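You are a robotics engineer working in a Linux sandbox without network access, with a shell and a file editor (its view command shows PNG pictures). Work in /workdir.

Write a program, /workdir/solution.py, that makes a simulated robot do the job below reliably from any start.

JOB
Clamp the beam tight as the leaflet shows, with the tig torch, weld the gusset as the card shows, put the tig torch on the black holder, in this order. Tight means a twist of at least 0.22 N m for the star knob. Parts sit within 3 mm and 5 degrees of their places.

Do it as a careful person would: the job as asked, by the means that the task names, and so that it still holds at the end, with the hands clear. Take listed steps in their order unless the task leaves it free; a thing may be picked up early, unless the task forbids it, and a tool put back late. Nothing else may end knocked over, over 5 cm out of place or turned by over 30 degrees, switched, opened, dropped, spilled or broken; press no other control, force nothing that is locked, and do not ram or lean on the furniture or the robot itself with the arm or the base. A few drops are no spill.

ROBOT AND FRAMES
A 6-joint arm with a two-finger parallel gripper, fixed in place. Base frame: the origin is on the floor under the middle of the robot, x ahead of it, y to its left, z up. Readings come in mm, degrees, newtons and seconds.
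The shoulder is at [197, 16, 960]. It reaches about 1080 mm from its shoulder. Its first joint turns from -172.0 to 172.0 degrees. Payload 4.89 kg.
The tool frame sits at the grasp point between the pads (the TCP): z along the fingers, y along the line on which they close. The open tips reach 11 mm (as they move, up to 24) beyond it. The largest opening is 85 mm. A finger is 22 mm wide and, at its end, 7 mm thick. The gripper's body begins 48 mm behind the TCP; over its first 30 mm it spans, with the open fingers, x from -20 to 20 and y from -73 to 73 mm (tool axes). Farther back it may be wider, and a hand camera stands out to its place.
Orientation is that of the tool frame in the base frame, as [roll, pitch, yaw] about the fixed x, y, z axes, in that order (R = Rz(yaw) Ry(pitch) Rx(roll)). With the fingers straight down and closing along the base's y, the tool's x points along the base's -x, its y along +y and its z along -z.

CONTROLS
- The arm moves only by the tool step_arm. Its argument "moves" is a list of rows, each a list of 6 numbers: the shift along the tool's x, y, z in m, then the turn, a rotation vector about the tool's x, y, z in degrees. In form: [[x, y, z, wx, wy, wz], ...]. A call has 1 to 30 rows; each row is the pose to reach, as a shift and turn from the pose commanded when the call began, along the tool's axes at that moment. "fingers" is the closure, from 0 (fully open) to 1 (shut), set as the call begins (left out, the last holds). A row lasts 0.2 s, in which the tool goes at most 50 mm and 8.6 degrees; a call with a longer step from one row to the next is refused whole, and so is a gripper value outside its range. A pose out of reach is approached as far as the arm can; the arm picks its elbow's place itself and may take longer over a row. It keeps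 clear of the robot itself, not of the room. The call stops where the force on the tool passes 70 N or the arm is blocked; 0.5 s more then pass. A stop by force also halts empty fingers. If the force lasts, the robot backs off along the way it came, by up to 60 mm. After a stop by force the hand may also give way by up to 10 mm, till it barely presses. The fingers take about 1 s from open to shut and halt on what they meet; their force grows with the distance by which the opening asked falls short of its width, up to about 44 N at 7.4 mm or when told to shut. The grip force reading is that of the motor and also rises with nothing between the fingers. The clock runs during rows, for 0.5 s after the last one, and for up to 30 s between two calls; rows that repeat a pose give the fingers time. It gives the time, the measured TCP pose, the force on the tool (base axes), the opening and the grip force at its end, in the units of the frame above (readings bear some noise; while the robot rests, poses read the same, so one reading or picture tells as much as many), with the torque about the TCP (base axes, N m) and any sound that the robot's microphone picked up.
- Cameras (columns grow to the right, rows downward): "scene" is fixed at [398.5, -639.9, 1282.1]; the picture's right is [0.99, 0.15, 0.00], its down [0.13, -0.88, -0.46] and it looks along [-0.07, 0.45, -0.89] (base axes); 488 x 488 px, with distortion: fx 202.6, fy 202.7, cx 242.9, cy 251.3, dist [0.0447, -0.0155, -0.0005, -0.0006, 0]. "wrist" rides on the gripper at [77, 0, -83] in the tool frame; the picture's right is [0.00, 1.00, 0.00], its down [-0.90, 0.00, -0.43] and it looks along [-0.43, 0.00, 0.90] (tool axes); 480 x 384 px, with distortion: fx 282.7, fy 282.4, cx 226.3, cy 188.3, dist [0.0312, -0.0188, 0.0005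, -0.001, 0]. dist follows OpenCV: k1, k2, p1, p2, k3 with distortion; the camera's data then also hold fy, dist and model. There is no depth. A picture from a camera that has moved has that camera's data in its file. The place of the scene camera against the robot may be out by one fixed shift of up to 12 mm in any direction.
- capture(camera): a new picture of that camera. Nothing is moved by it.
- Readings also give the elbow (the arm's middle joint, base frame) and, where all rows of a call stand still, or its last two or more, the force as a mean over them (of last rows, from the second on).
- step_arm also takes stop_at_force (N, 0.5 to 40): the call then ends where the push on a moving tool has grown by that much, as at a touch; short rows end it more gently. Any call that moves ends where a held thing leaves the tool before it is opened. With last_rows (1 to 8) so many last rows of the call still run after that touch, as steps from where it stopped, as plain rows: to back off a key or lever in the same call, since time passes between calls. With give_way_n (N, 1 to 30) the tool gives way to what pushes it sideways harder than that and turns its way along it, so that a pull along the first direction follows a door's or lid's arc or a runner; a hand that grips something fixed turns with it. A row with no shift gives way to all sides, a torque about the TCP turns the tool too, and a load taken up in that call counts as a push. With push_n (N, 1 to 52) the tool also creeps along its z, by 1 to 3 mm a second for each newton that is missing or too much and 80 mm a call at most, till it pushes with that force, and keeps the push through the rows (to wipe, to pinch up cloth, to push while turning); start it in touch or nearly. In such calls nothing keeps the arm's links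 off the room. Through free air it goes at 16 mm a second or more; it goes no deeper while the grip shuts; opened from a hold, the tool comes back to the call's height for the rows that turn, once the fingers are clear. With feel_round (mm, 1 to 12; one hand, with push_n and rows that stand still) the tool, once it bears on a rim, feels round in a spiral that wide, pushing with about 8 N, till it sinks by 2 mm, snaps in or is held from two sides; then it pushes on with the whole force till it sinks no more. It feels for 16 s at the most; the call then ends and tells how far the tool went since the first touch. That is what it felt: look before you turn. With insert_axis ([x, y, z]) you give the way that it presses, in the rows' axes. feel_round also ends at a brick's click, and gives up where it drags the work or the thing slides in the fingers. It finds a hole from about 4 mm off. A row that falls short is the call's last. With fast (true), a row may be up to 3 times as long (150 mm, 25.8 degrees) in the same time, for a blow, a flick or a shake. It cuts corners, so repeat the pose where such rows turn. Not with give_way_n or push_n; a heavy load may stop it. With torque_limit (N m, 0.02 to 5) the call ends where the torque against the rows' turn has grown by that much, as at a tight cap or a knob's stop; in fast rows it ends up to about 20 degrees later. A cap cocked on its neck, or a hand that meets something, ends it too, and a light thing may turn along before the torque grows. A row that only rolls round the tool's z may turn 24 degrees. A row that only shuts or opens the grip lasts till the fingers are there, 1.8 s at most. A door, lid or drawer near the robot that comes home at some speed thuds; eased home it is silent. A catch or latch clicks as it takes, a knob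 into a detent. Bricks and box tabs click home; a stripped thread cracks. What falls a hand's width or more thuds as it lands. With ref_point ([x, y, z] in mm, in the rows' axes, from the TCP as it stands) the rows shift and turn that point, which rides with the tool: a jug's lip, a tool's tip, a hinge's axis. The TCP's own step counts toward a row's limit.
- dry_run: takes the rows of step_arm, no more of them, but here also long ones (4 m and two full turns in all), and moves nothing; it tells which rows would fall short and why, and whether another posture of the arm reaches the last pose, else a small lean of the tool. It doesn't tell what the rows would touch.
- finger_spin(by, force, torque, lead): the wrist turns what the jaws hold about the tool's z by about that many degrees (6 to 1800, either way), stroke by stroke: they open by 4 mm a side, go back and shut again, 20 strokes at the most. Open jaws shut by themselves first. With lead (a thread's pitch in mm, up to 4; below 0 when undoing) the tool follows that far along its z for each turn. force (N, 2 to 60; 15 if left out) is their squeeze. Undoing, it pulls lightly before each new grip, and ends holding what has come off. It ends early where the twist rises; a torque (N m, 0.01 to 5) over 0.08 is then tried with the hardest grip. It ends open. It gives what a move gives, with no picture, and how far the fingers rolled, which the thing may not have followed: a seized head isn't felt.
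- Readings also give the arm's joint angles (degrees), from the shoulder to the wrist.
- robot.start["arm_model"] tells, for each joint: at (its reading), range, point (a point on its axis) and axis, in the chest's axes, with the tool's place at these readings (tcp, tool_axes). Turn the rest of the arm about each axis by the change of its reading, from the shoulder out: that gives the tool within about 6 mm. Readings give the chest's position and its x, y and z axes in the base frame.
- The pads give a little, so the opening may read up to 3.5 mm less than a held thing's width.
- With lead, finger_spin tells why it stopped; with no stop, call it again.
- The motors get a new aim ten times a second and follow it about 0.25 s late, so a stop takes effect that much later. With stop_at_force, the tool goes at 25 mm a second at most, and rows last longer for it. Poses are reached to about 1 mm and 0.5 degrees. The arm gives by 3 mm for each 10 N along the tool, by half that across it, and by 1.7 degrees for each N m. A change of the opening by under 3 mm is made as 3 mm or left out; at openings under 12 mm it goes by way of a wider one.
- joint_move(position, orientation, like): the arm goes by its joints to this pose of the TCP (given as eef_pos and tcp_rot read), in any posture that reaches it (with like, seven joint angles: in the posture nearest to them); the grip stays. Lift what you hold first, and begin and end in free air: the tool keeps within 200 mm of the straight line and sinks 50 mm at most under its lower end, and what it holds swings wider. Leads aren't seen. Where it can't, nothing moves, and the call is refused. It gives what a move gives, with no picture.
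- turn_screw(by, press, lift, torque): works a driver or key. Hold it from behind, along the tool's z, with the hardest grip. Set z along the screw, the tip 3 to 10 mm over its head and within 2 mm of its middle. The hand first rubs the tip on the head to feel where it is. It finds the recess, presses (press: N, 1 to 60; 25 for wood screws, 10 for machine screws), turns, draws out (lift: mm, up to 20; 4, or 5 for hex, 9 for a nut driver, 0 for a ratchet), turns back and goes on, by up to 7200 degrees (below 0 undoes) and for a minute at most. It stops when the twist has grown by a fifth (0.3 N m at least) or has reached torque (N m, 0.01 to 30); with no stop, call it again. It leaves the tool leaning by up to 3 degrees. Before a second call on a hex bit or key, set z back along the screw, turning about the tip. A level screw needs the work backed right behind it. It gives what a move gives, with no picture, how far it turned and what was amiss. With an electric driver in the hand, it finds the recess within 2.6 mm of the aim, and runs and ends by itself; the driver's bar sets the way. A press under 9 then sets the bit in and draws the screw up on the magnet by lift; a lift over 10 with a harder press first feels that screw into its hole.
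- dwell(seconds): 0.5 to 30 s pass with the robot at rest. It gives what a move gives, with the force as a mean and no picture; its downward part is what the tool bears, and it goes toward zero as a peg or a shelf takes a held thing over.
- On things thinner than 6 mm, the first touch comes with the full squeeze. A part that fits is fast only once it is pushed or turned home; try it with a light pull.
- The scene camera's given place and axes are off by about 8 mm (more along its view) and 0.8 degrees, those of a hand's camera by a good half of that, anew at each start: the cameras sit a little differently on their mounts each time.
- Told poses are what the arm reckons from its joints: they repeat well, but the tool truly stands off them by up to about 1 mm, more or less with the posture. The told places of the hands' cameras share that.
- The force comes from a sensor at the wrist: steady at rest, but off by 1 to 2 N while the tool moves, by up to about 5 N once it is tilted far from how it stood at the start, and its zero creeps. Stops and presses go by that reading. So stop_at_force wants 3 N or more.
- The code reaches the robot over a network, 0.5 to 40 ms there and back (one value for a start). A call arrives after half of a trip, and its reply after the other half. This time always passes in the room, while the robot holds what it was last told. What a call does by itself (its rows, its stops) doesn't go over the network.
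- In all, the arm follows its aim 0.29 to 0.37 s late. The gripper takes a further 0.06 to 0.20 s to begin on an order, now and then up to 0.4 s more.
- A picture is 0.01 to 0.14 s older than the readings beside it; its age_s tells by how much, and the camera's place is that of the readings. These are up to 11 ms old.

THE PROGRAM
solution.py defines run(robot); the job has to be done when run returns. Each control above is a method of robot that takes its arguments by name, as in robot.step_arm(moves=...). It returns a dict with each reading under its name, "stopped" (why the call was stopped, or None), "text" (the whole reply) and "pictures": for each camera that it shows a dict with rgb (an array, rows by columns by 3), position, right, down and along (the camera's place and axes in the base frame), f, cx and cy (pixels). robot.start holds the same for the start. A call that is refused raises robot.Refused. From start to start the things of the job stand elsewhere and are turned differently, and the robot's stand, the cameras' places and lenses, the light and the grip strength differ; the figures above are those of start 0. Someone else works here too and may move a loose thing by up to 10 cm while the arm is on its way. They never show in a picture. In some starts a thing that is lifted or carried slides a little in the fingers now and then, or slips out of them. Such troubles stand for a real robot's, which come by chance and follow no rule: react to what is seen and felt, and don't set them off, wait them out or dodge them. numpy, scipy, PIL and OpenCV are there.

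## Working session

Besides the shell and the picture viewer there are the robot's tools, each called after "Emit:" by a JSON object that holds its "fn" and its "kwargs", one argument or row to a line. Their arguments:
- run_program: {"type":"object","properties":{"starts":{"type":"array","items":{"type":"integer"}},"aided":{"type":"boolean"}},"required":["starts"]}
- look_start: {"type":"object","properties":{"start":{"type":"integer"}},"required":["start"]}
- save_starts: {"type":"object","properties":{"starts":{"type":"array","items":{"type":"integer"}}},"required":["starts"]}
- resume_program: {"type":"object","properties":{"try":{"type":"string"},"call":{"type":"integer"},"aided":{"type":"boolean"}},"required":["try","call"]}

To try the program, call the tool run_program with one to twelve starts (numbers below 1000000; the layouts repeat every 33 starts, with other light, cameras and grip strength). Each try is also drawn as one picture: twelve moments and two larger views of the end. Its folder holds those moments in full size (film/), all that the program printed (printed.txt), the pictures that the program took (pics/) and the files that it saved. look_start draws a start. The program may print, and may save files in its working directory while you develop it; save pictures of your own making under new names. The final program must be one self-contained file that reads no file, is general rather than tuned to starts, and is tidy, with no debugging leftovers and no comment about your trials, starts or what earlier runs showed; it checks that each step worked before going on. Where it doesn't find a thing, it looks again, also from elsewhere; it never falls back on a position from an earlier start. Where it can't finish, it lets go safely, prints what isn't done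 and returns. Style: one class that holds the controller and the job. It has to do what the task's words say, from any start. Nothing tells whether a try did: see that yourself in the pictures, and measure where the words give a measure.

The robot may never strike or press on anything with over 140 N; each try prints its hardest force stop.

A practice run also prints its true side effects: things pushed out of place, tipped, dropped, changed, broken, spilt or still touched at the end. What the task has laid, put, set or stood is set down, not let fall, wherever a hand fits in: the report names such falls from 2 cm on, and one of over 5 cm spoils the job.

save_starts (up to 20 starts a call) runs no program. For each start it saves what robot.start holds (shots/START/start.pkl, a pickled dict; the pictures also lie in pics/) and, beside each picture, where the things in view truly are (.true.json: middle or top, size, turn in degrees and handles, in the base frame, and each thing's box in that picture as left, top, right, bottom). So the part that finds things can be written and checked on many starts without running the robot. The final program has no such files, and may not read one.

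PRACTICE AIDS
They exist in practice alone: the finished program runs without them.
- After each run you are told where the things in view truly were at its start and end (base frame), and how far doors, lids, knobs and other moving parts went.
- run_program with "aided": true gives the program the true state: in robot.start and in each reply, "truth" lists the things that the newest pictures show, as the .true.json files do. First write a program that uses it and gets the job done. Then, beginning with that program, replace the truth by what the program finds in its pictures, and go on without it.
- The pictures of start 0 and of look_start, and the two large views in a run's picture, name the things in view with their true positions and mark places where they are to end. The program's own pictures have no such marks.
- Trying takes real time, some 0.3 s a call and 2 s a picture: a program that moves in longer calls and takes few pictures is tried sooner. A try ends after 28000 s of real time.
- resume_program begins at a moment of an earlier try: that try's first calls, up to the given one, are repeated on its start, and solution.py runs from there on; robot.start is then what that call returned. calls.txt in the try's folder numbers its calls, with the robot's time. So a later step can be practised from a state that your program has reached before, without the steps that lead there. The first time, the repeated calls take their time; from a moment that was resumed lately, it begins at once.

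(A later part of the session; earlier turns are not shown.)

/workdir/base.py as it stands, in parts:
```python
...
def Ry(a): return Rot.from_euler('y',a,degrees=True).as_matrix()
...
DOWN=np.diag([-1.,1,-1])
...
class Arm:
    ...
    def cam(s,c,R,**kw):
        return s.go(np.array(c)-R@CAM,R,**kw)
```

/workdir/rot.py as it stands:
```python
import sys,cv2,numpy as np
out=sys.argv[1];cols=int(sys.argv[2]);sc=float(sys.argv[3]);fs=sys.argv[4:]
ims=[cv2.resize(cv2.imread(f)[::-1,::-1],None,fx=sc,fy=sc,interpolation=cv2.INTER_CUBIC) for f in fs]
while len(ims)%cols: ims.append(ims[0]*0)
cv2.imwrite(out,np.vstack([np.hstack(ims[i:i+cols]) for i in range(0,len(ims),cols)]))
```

```bash
cd /workdir && cat base.py > solution.py; cat >> solution.py <<'E'
def run(robot):
    a=Arm(robot)
    R=Ry(-36.5)@DOWN
    n=np.array([-.883,0,.47]); up=np.array([.47,0,.883])
    a.cam([800,60,1050],R)
    for s,ys in((235,(290,190,90,-10)),(150,(-10,90,190,290)),(70,(240,140,40))):
        for y in ys:
            a.cam(np.array([976-0.025*(y+72),y,741])+up*s+n*145,R)
            robot.capture(camera='wrist')
    a.cam([760,40,1000],R)
    R=Ry(25.5)@DOWN
    a.cam([760,-160,1050],DOWN)
    a.cam([760,-160,1050],R); robot.capture(camera='wrist')
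    for y in (-40,-160,-280):
        a.cam([750,y,930],R); robot.capture(camera='wrist')
    for y in (-280,-160,-40):
        a.cam([660,y,900],DOWN); robot.capture(camera='wrist')
    for p in ([540,0,900],[540,140,900],[660,120,900],[540,-160,900]):
        a.cam(p,DOWN); robot.capture(camera='wrist')
    a.cam([520,-450,1020],DOWN); robot.capture(camera='wrist')
    a.cam([640,-500,1000],DOWN); robot.capture(camera='wrist')
    a.cam([430,-470,960],Ry(-30)@DOWN); robot.capture(camera='wrist')
E
```

```text
(no output)
```

Emit:
{"fn": "run_program", "kwargs": {
  "starts": [1],
  "aided": true
}}

```text
start 1: the program ran to its end; ended at 49 s after 53 calls; force stops 0; side effects: none; picture: runs/005_start1/film.png
truly, at the start (base frame, mm): locating pin middle [768.0, 37.0, 762.0], turned 27.0 degrees; locating pin middle [737.0, 322.0, 762.0], turned 17.0 degrees; locating pin middle [588.0, -170.0, 754.0], turned -104.0 degrees; locating pin middle [880.0, -62.0, 762.0], turned -180.0 degrees; locating pin middle [697.0, 95.0, 762.0], turned 21.0 degrees; locating pin middle [614.0, 220.0, 762.0], turned 175.0 degrees; short square tube middle [553.0, -211.0, 752.0], turned -91.0 degrees; flat bar middle [512.0, -44.0, 752.0], turned 89.0 degrees; channel rib middle [637.0, 23.0, 752.0], turned 168.0 degrees; channel rib middle [895.0, 101.0, 752.0], turned 127.0 degrees; gusset middle [603.0, 125.0, 753.0], turned 109.0 degrees; clamp strap middle [823.0, -451.0, 746.0], turned 81.0 degrees; clamp strap middle [690.0, -473.0, 746.0], turned -13.0 degrees; star knob middle [783.0, -538.0, 752.0], turned -118.0 degrees; star knob middle [525.0, -427.0, 752.0], turned -24.0 degrees; tig torch middle [595.0, -497.0, 805.0], turned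 -90.0 degrees
truly, at the end (base frame, mm): locating pin middle [768.0, 37.0, 762.0], turned 27.0 degrees; locating pin middle [737.0, 322.0, 762.0], turned 17.0 degrees; locating pin middle [880.0, -62.0, 762.0], turned -180.0 degrees; locating pin middle [697.0, 95.0, 762.0], turned 21.0 degrees; locating pin middle [614.0, 220.0, 762.0], turned 175.0 degrees; short square tube middle [553.0, -211.0, 752.0], turned -91.0 degrees; channel rib middle [637.0, 23.0, 752.0], turned 168.0 degrees; channel rib middle [895.0, 101.0, 752.0], turned 127.0 degrees; gusset middle [603.0, 125.0, 753.0], turned 109.0 degrees; clamp strap middle [823.0, -451.0, 746.0], turned 81.0 degrees; clamp strap middle [690.0, -473.0, 746.0], turned -13.0 degrees; star knob middle [783.0, -538.0, 752.0], turned -118.0 degrees; star knob middle [525.0, -427.0, 752.0], turned -24.0 degrees; tig torch middle [595.0, -497.0, 805.0], turned -90.0 degrees; black holder top [595.0, -495.0, 760.0], turned 90.0 degrees; tig torch lead middle [871.0, -705.0, 754.0]
```

```bash
cd /workdir && F=($(ls runs/005_start1/pics/*wrist.png)); echo ${F[@]}; python3 rot.py v/a.png 3 1.33 ${F[@]:1:9}; python3 rot.py v/b.png 2 2 ${F[@]:10:2} ${F[@]:12:2};  python3 rot.py v/c.png 2 2 ${F[@]:14:4}
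```

```text
runs/005_start1/pics/000_wrist.png runs/005_start1/pics/003_wrist.png runs/005_start1/pics/006_wrist.png runs/005_start1/pics/008_wrist.png runs/005_start1/pics/010_wrist.png runs/005_start1/pics/012_wrist.png runs/005_start1/pics/015_wrist.png runs/005_start1/pics/017_wrist.png runs/005_start1/pics/019_wrist.png runs/005_start1/pics/022_wrist.png runs/005_start1/pics/024_wrist.png runs/005_start1/pics/026_wrist.png runs/005_start1/pics/031_wrist.png runs/005_start1/pics/033_wrist.png runs/005_start1/pics/035_wrist.png runs/005_start1/pics/038_wrist.png runs/005_start1/pics/040_wrist.png runs/005_start1/pics/042_wrist.png runs/005_start1/pics/045_wrist.png runs/005_start1/pics/047_wrist.png runs/005_start1/pics/049_wrist.png runs/005_start1/pics/052_wrist.png runs/005_start1/pics/054_wrist.png runs/005_start1/pics/056_wrist.png runs/005_start1/pics/059_wrist.png runs/005_start1/pics/061_wrist.png
```

View /workdir/v/a.png

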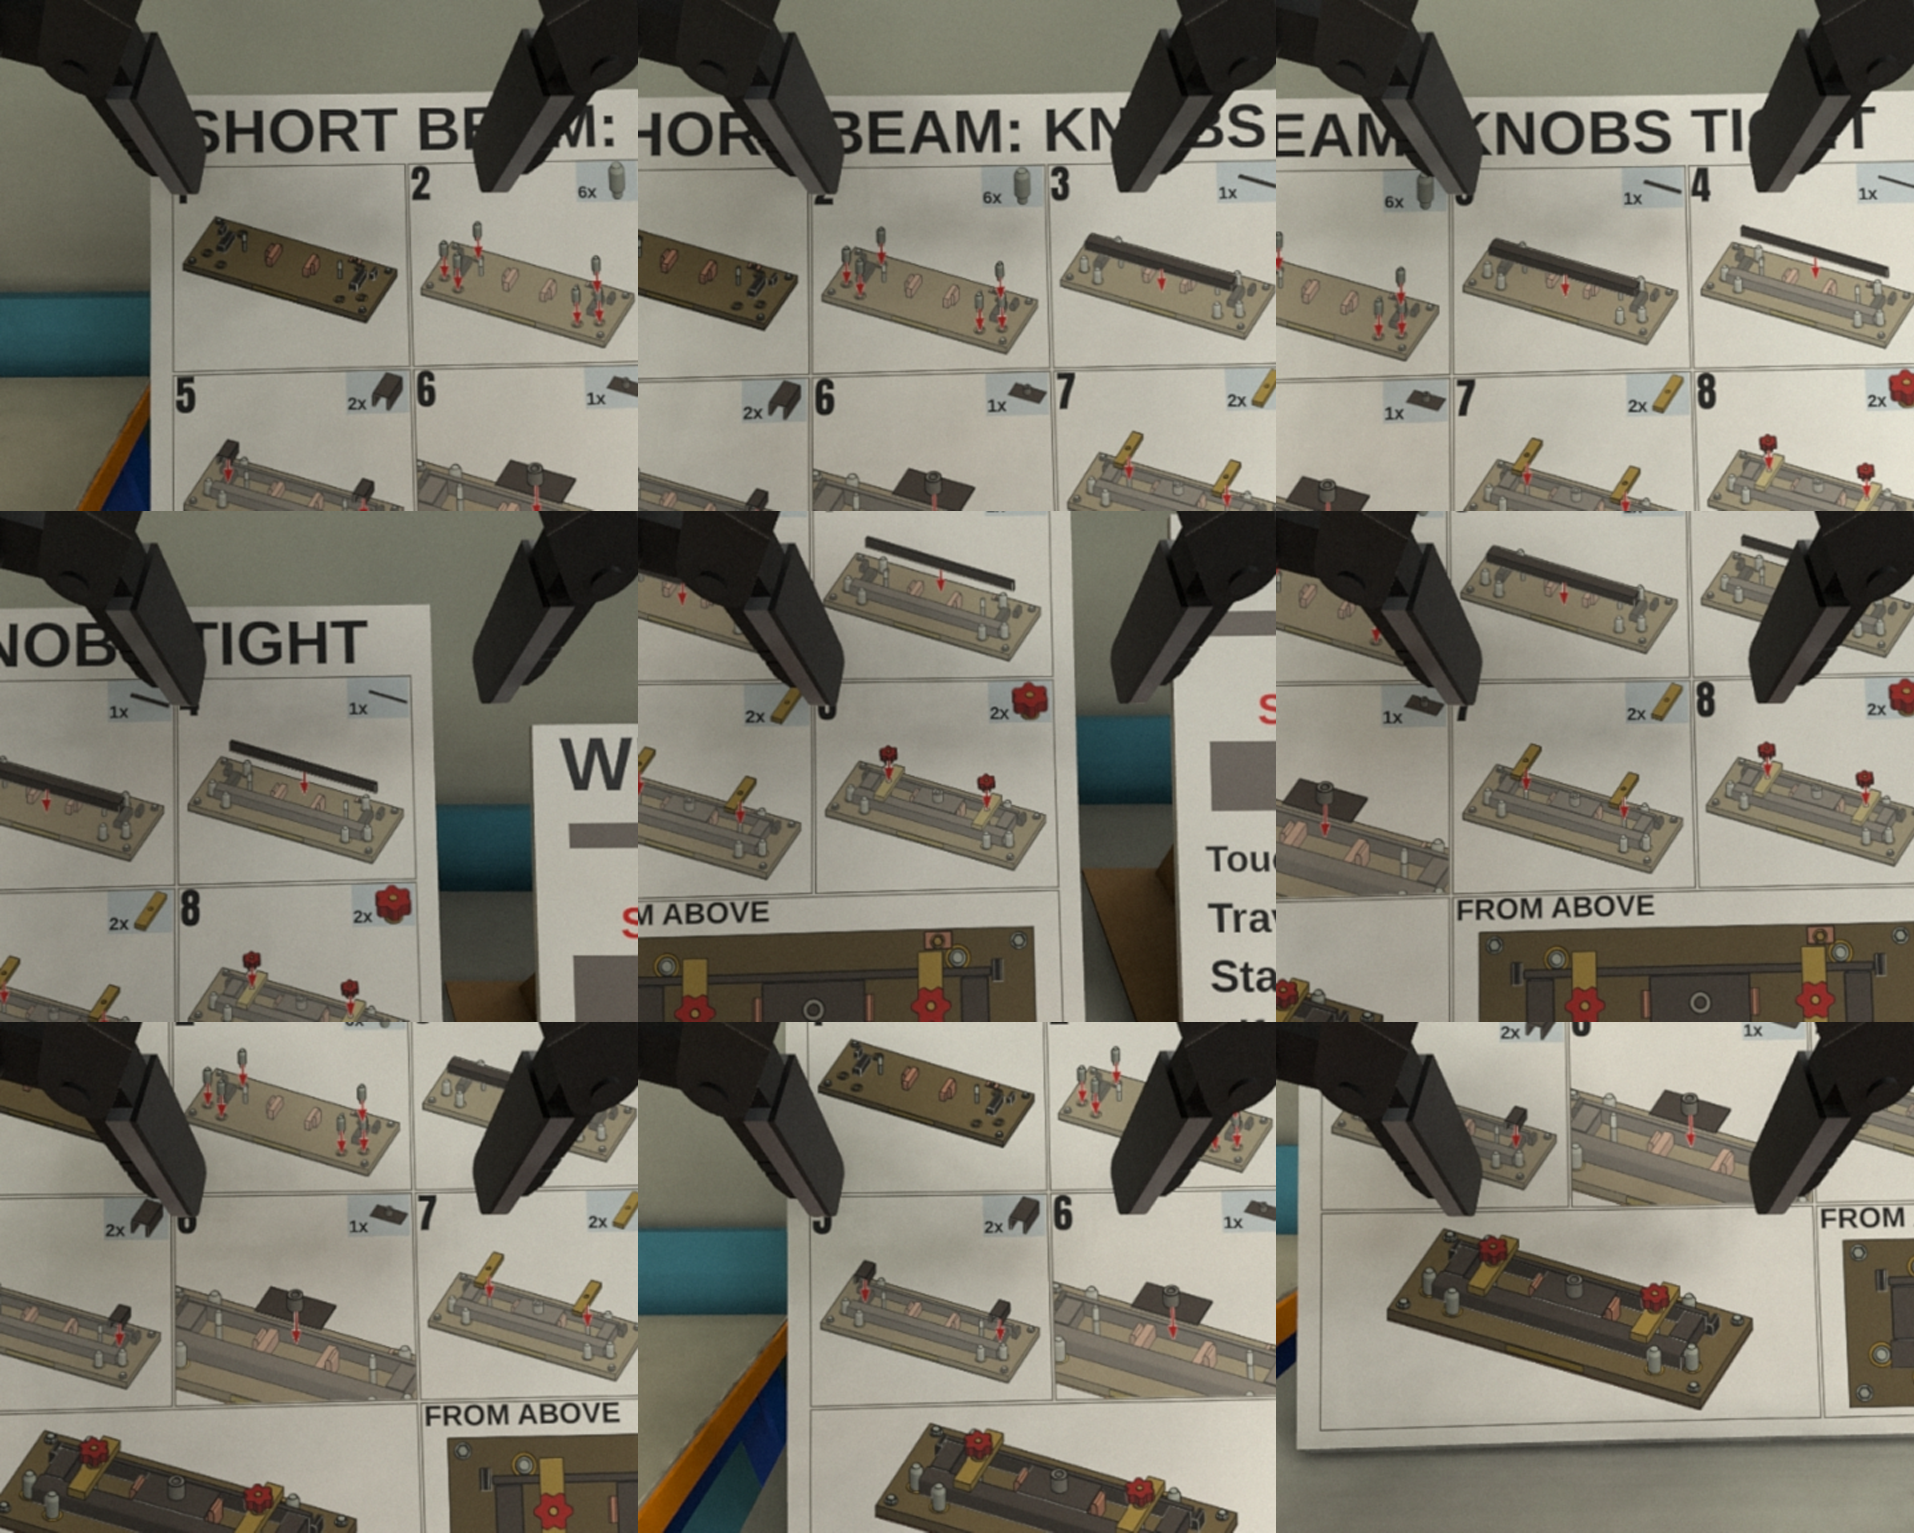

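View /workdir/v/b.png

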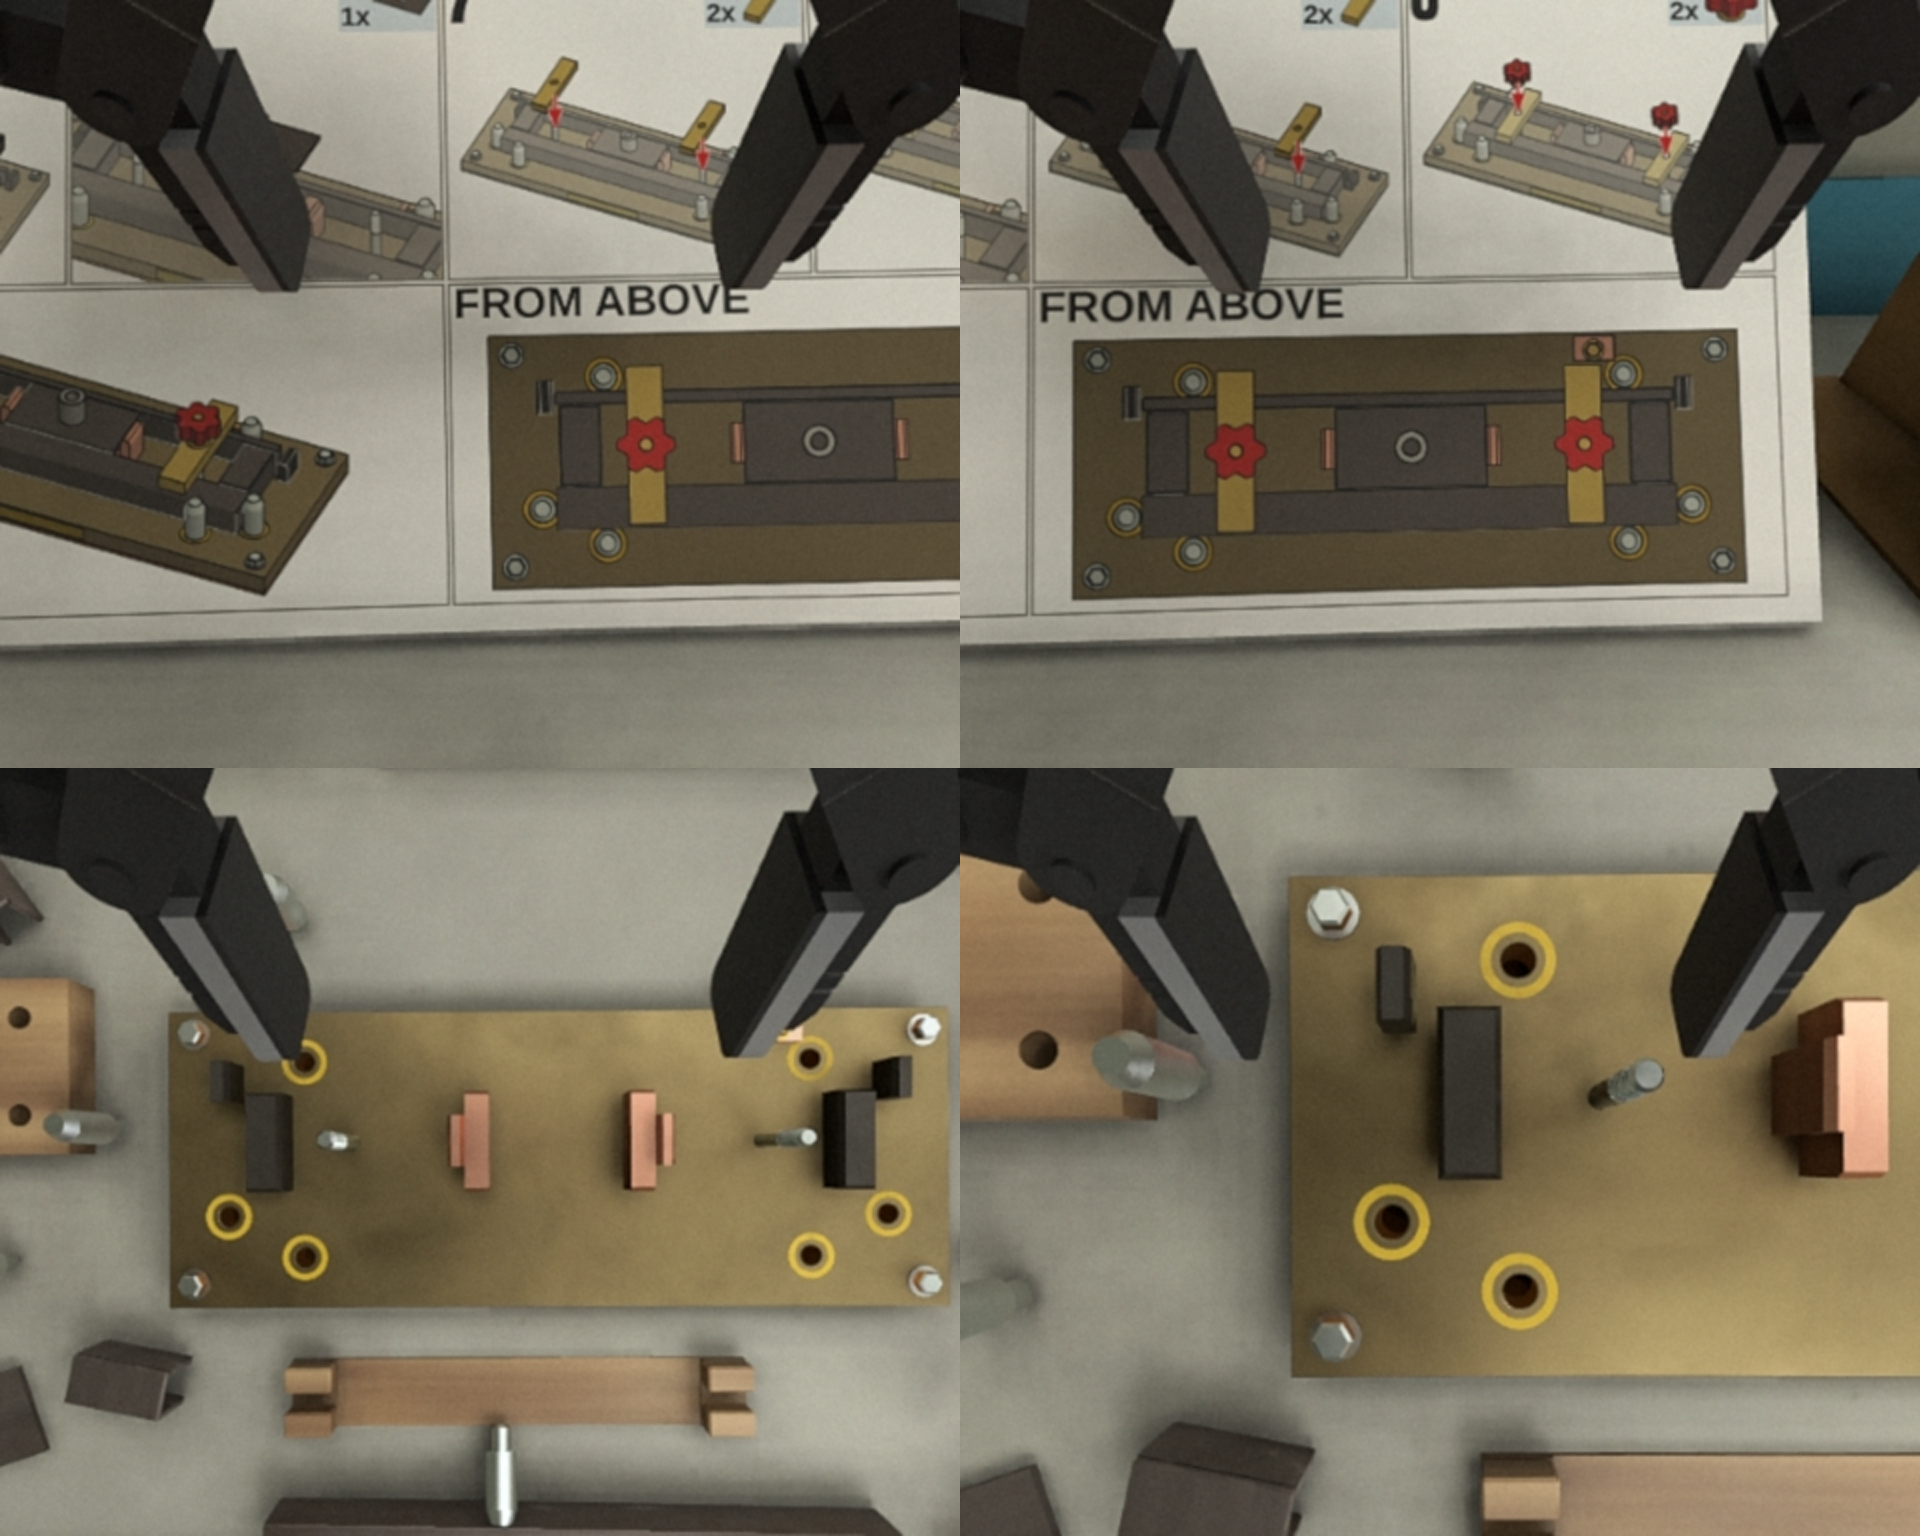

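View /workdir/v/c.png

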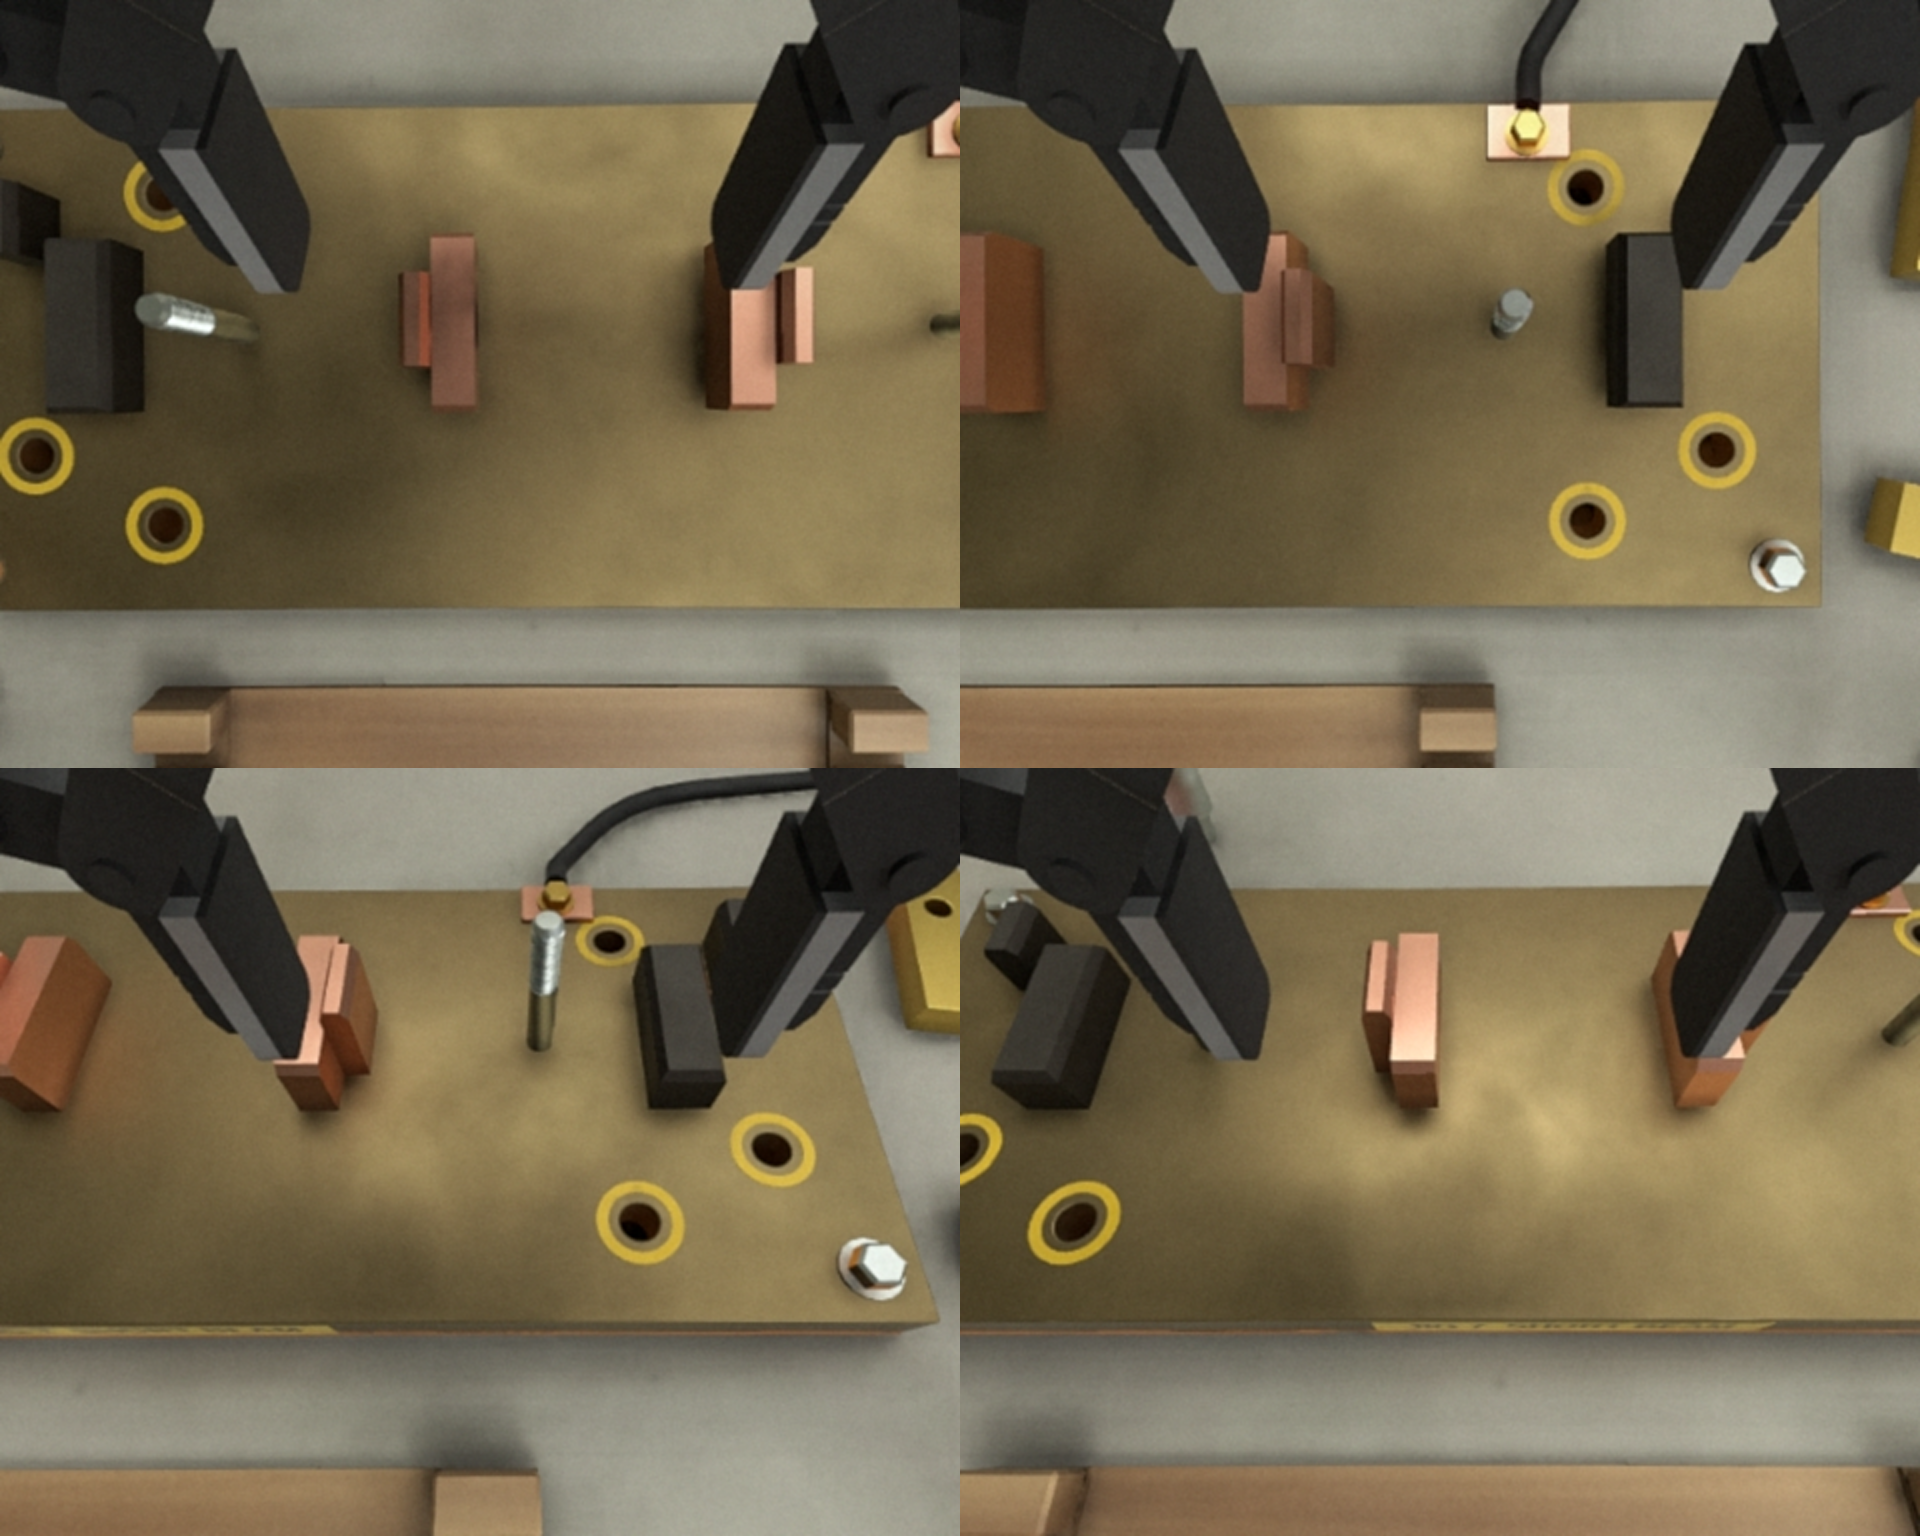

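```bash
cd /workdir && F=($(ls runs/005_start1/pics/*wrist.png)); python3 rot.py v/b.png 2 2 ${F[@]:19:4};  python3 rot.py v/c.png 2 2 ${F[@]:23:3} ${F[18]}
cat > dump2.py <<'E'
import json,pickle,sys,numpy as np
for s in range(37):
    d=pickle.load(open(f'shots/{s}/start.pkl','rb'))
    T={}
    for c in('scene','wrist'):
        for t in json.load(open(f'shots/{s}/pics/000_{c}.true.json'))['things']:
            T[(t['name'],tuple(t['centre']))]=t
    tt=[t for t in T.values() if t['name']=='tig torch']
    odd=[(t['name'][-5:],t['tilt'],int(t['foot_top_z'][0]),int(t['centre'][2])) for t in T.values() if t['name']!='tig torch' and (t['tilt']!=0 or t['foot_top_z'][0]!=740)]
    print(s,len(T),np.round(d['eef_pos']).astype(int),np.round(d['pictures']['scene']['position']).astype(int),[(t['centre'],t['yaw']) for t in tt],odd)
E
python3 dump2.py
```

```text
0 16 [ 261 -556 1034] [ 398 -640 1282] [([395.0, -547.0, 805.0], -90.0)] []
1 16 [ 633   14 1074] [ 407 -636 1286] [([595.0, -497.0, 805.0], -90.0)] [('g pin', 61, 734, 754)]
2 16 [ 552   96 1020] [ 408 -638 1284] [([595.0, -597.0, 805.0], -90.0)] [('g pin', 84, 735, 749), ('t bar', 0, 744, 756)]
3 16 [ 347 -286 1045] [ 228 -499 1444] [([246.0, -525.0, 805.0], -135.0)] [('g pin', 0, 746, 768), ('t bar', 0, 744, 756)]
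4 16 [ 560  -98 1026] [ 233  482 1297] [([645.0, -547.0, 805.0], -90.0)] [('g pin', 90, 737, 748), ('t bar', 0, 744, 756)]Traceback (most recent call last):
  File "/workdir/dump2.py", line 7, in <module>
    T[(t['name'],tuple(t['centre']))]=t
                       ~^^^^^^^^^^
KeyError: 'centre'
```

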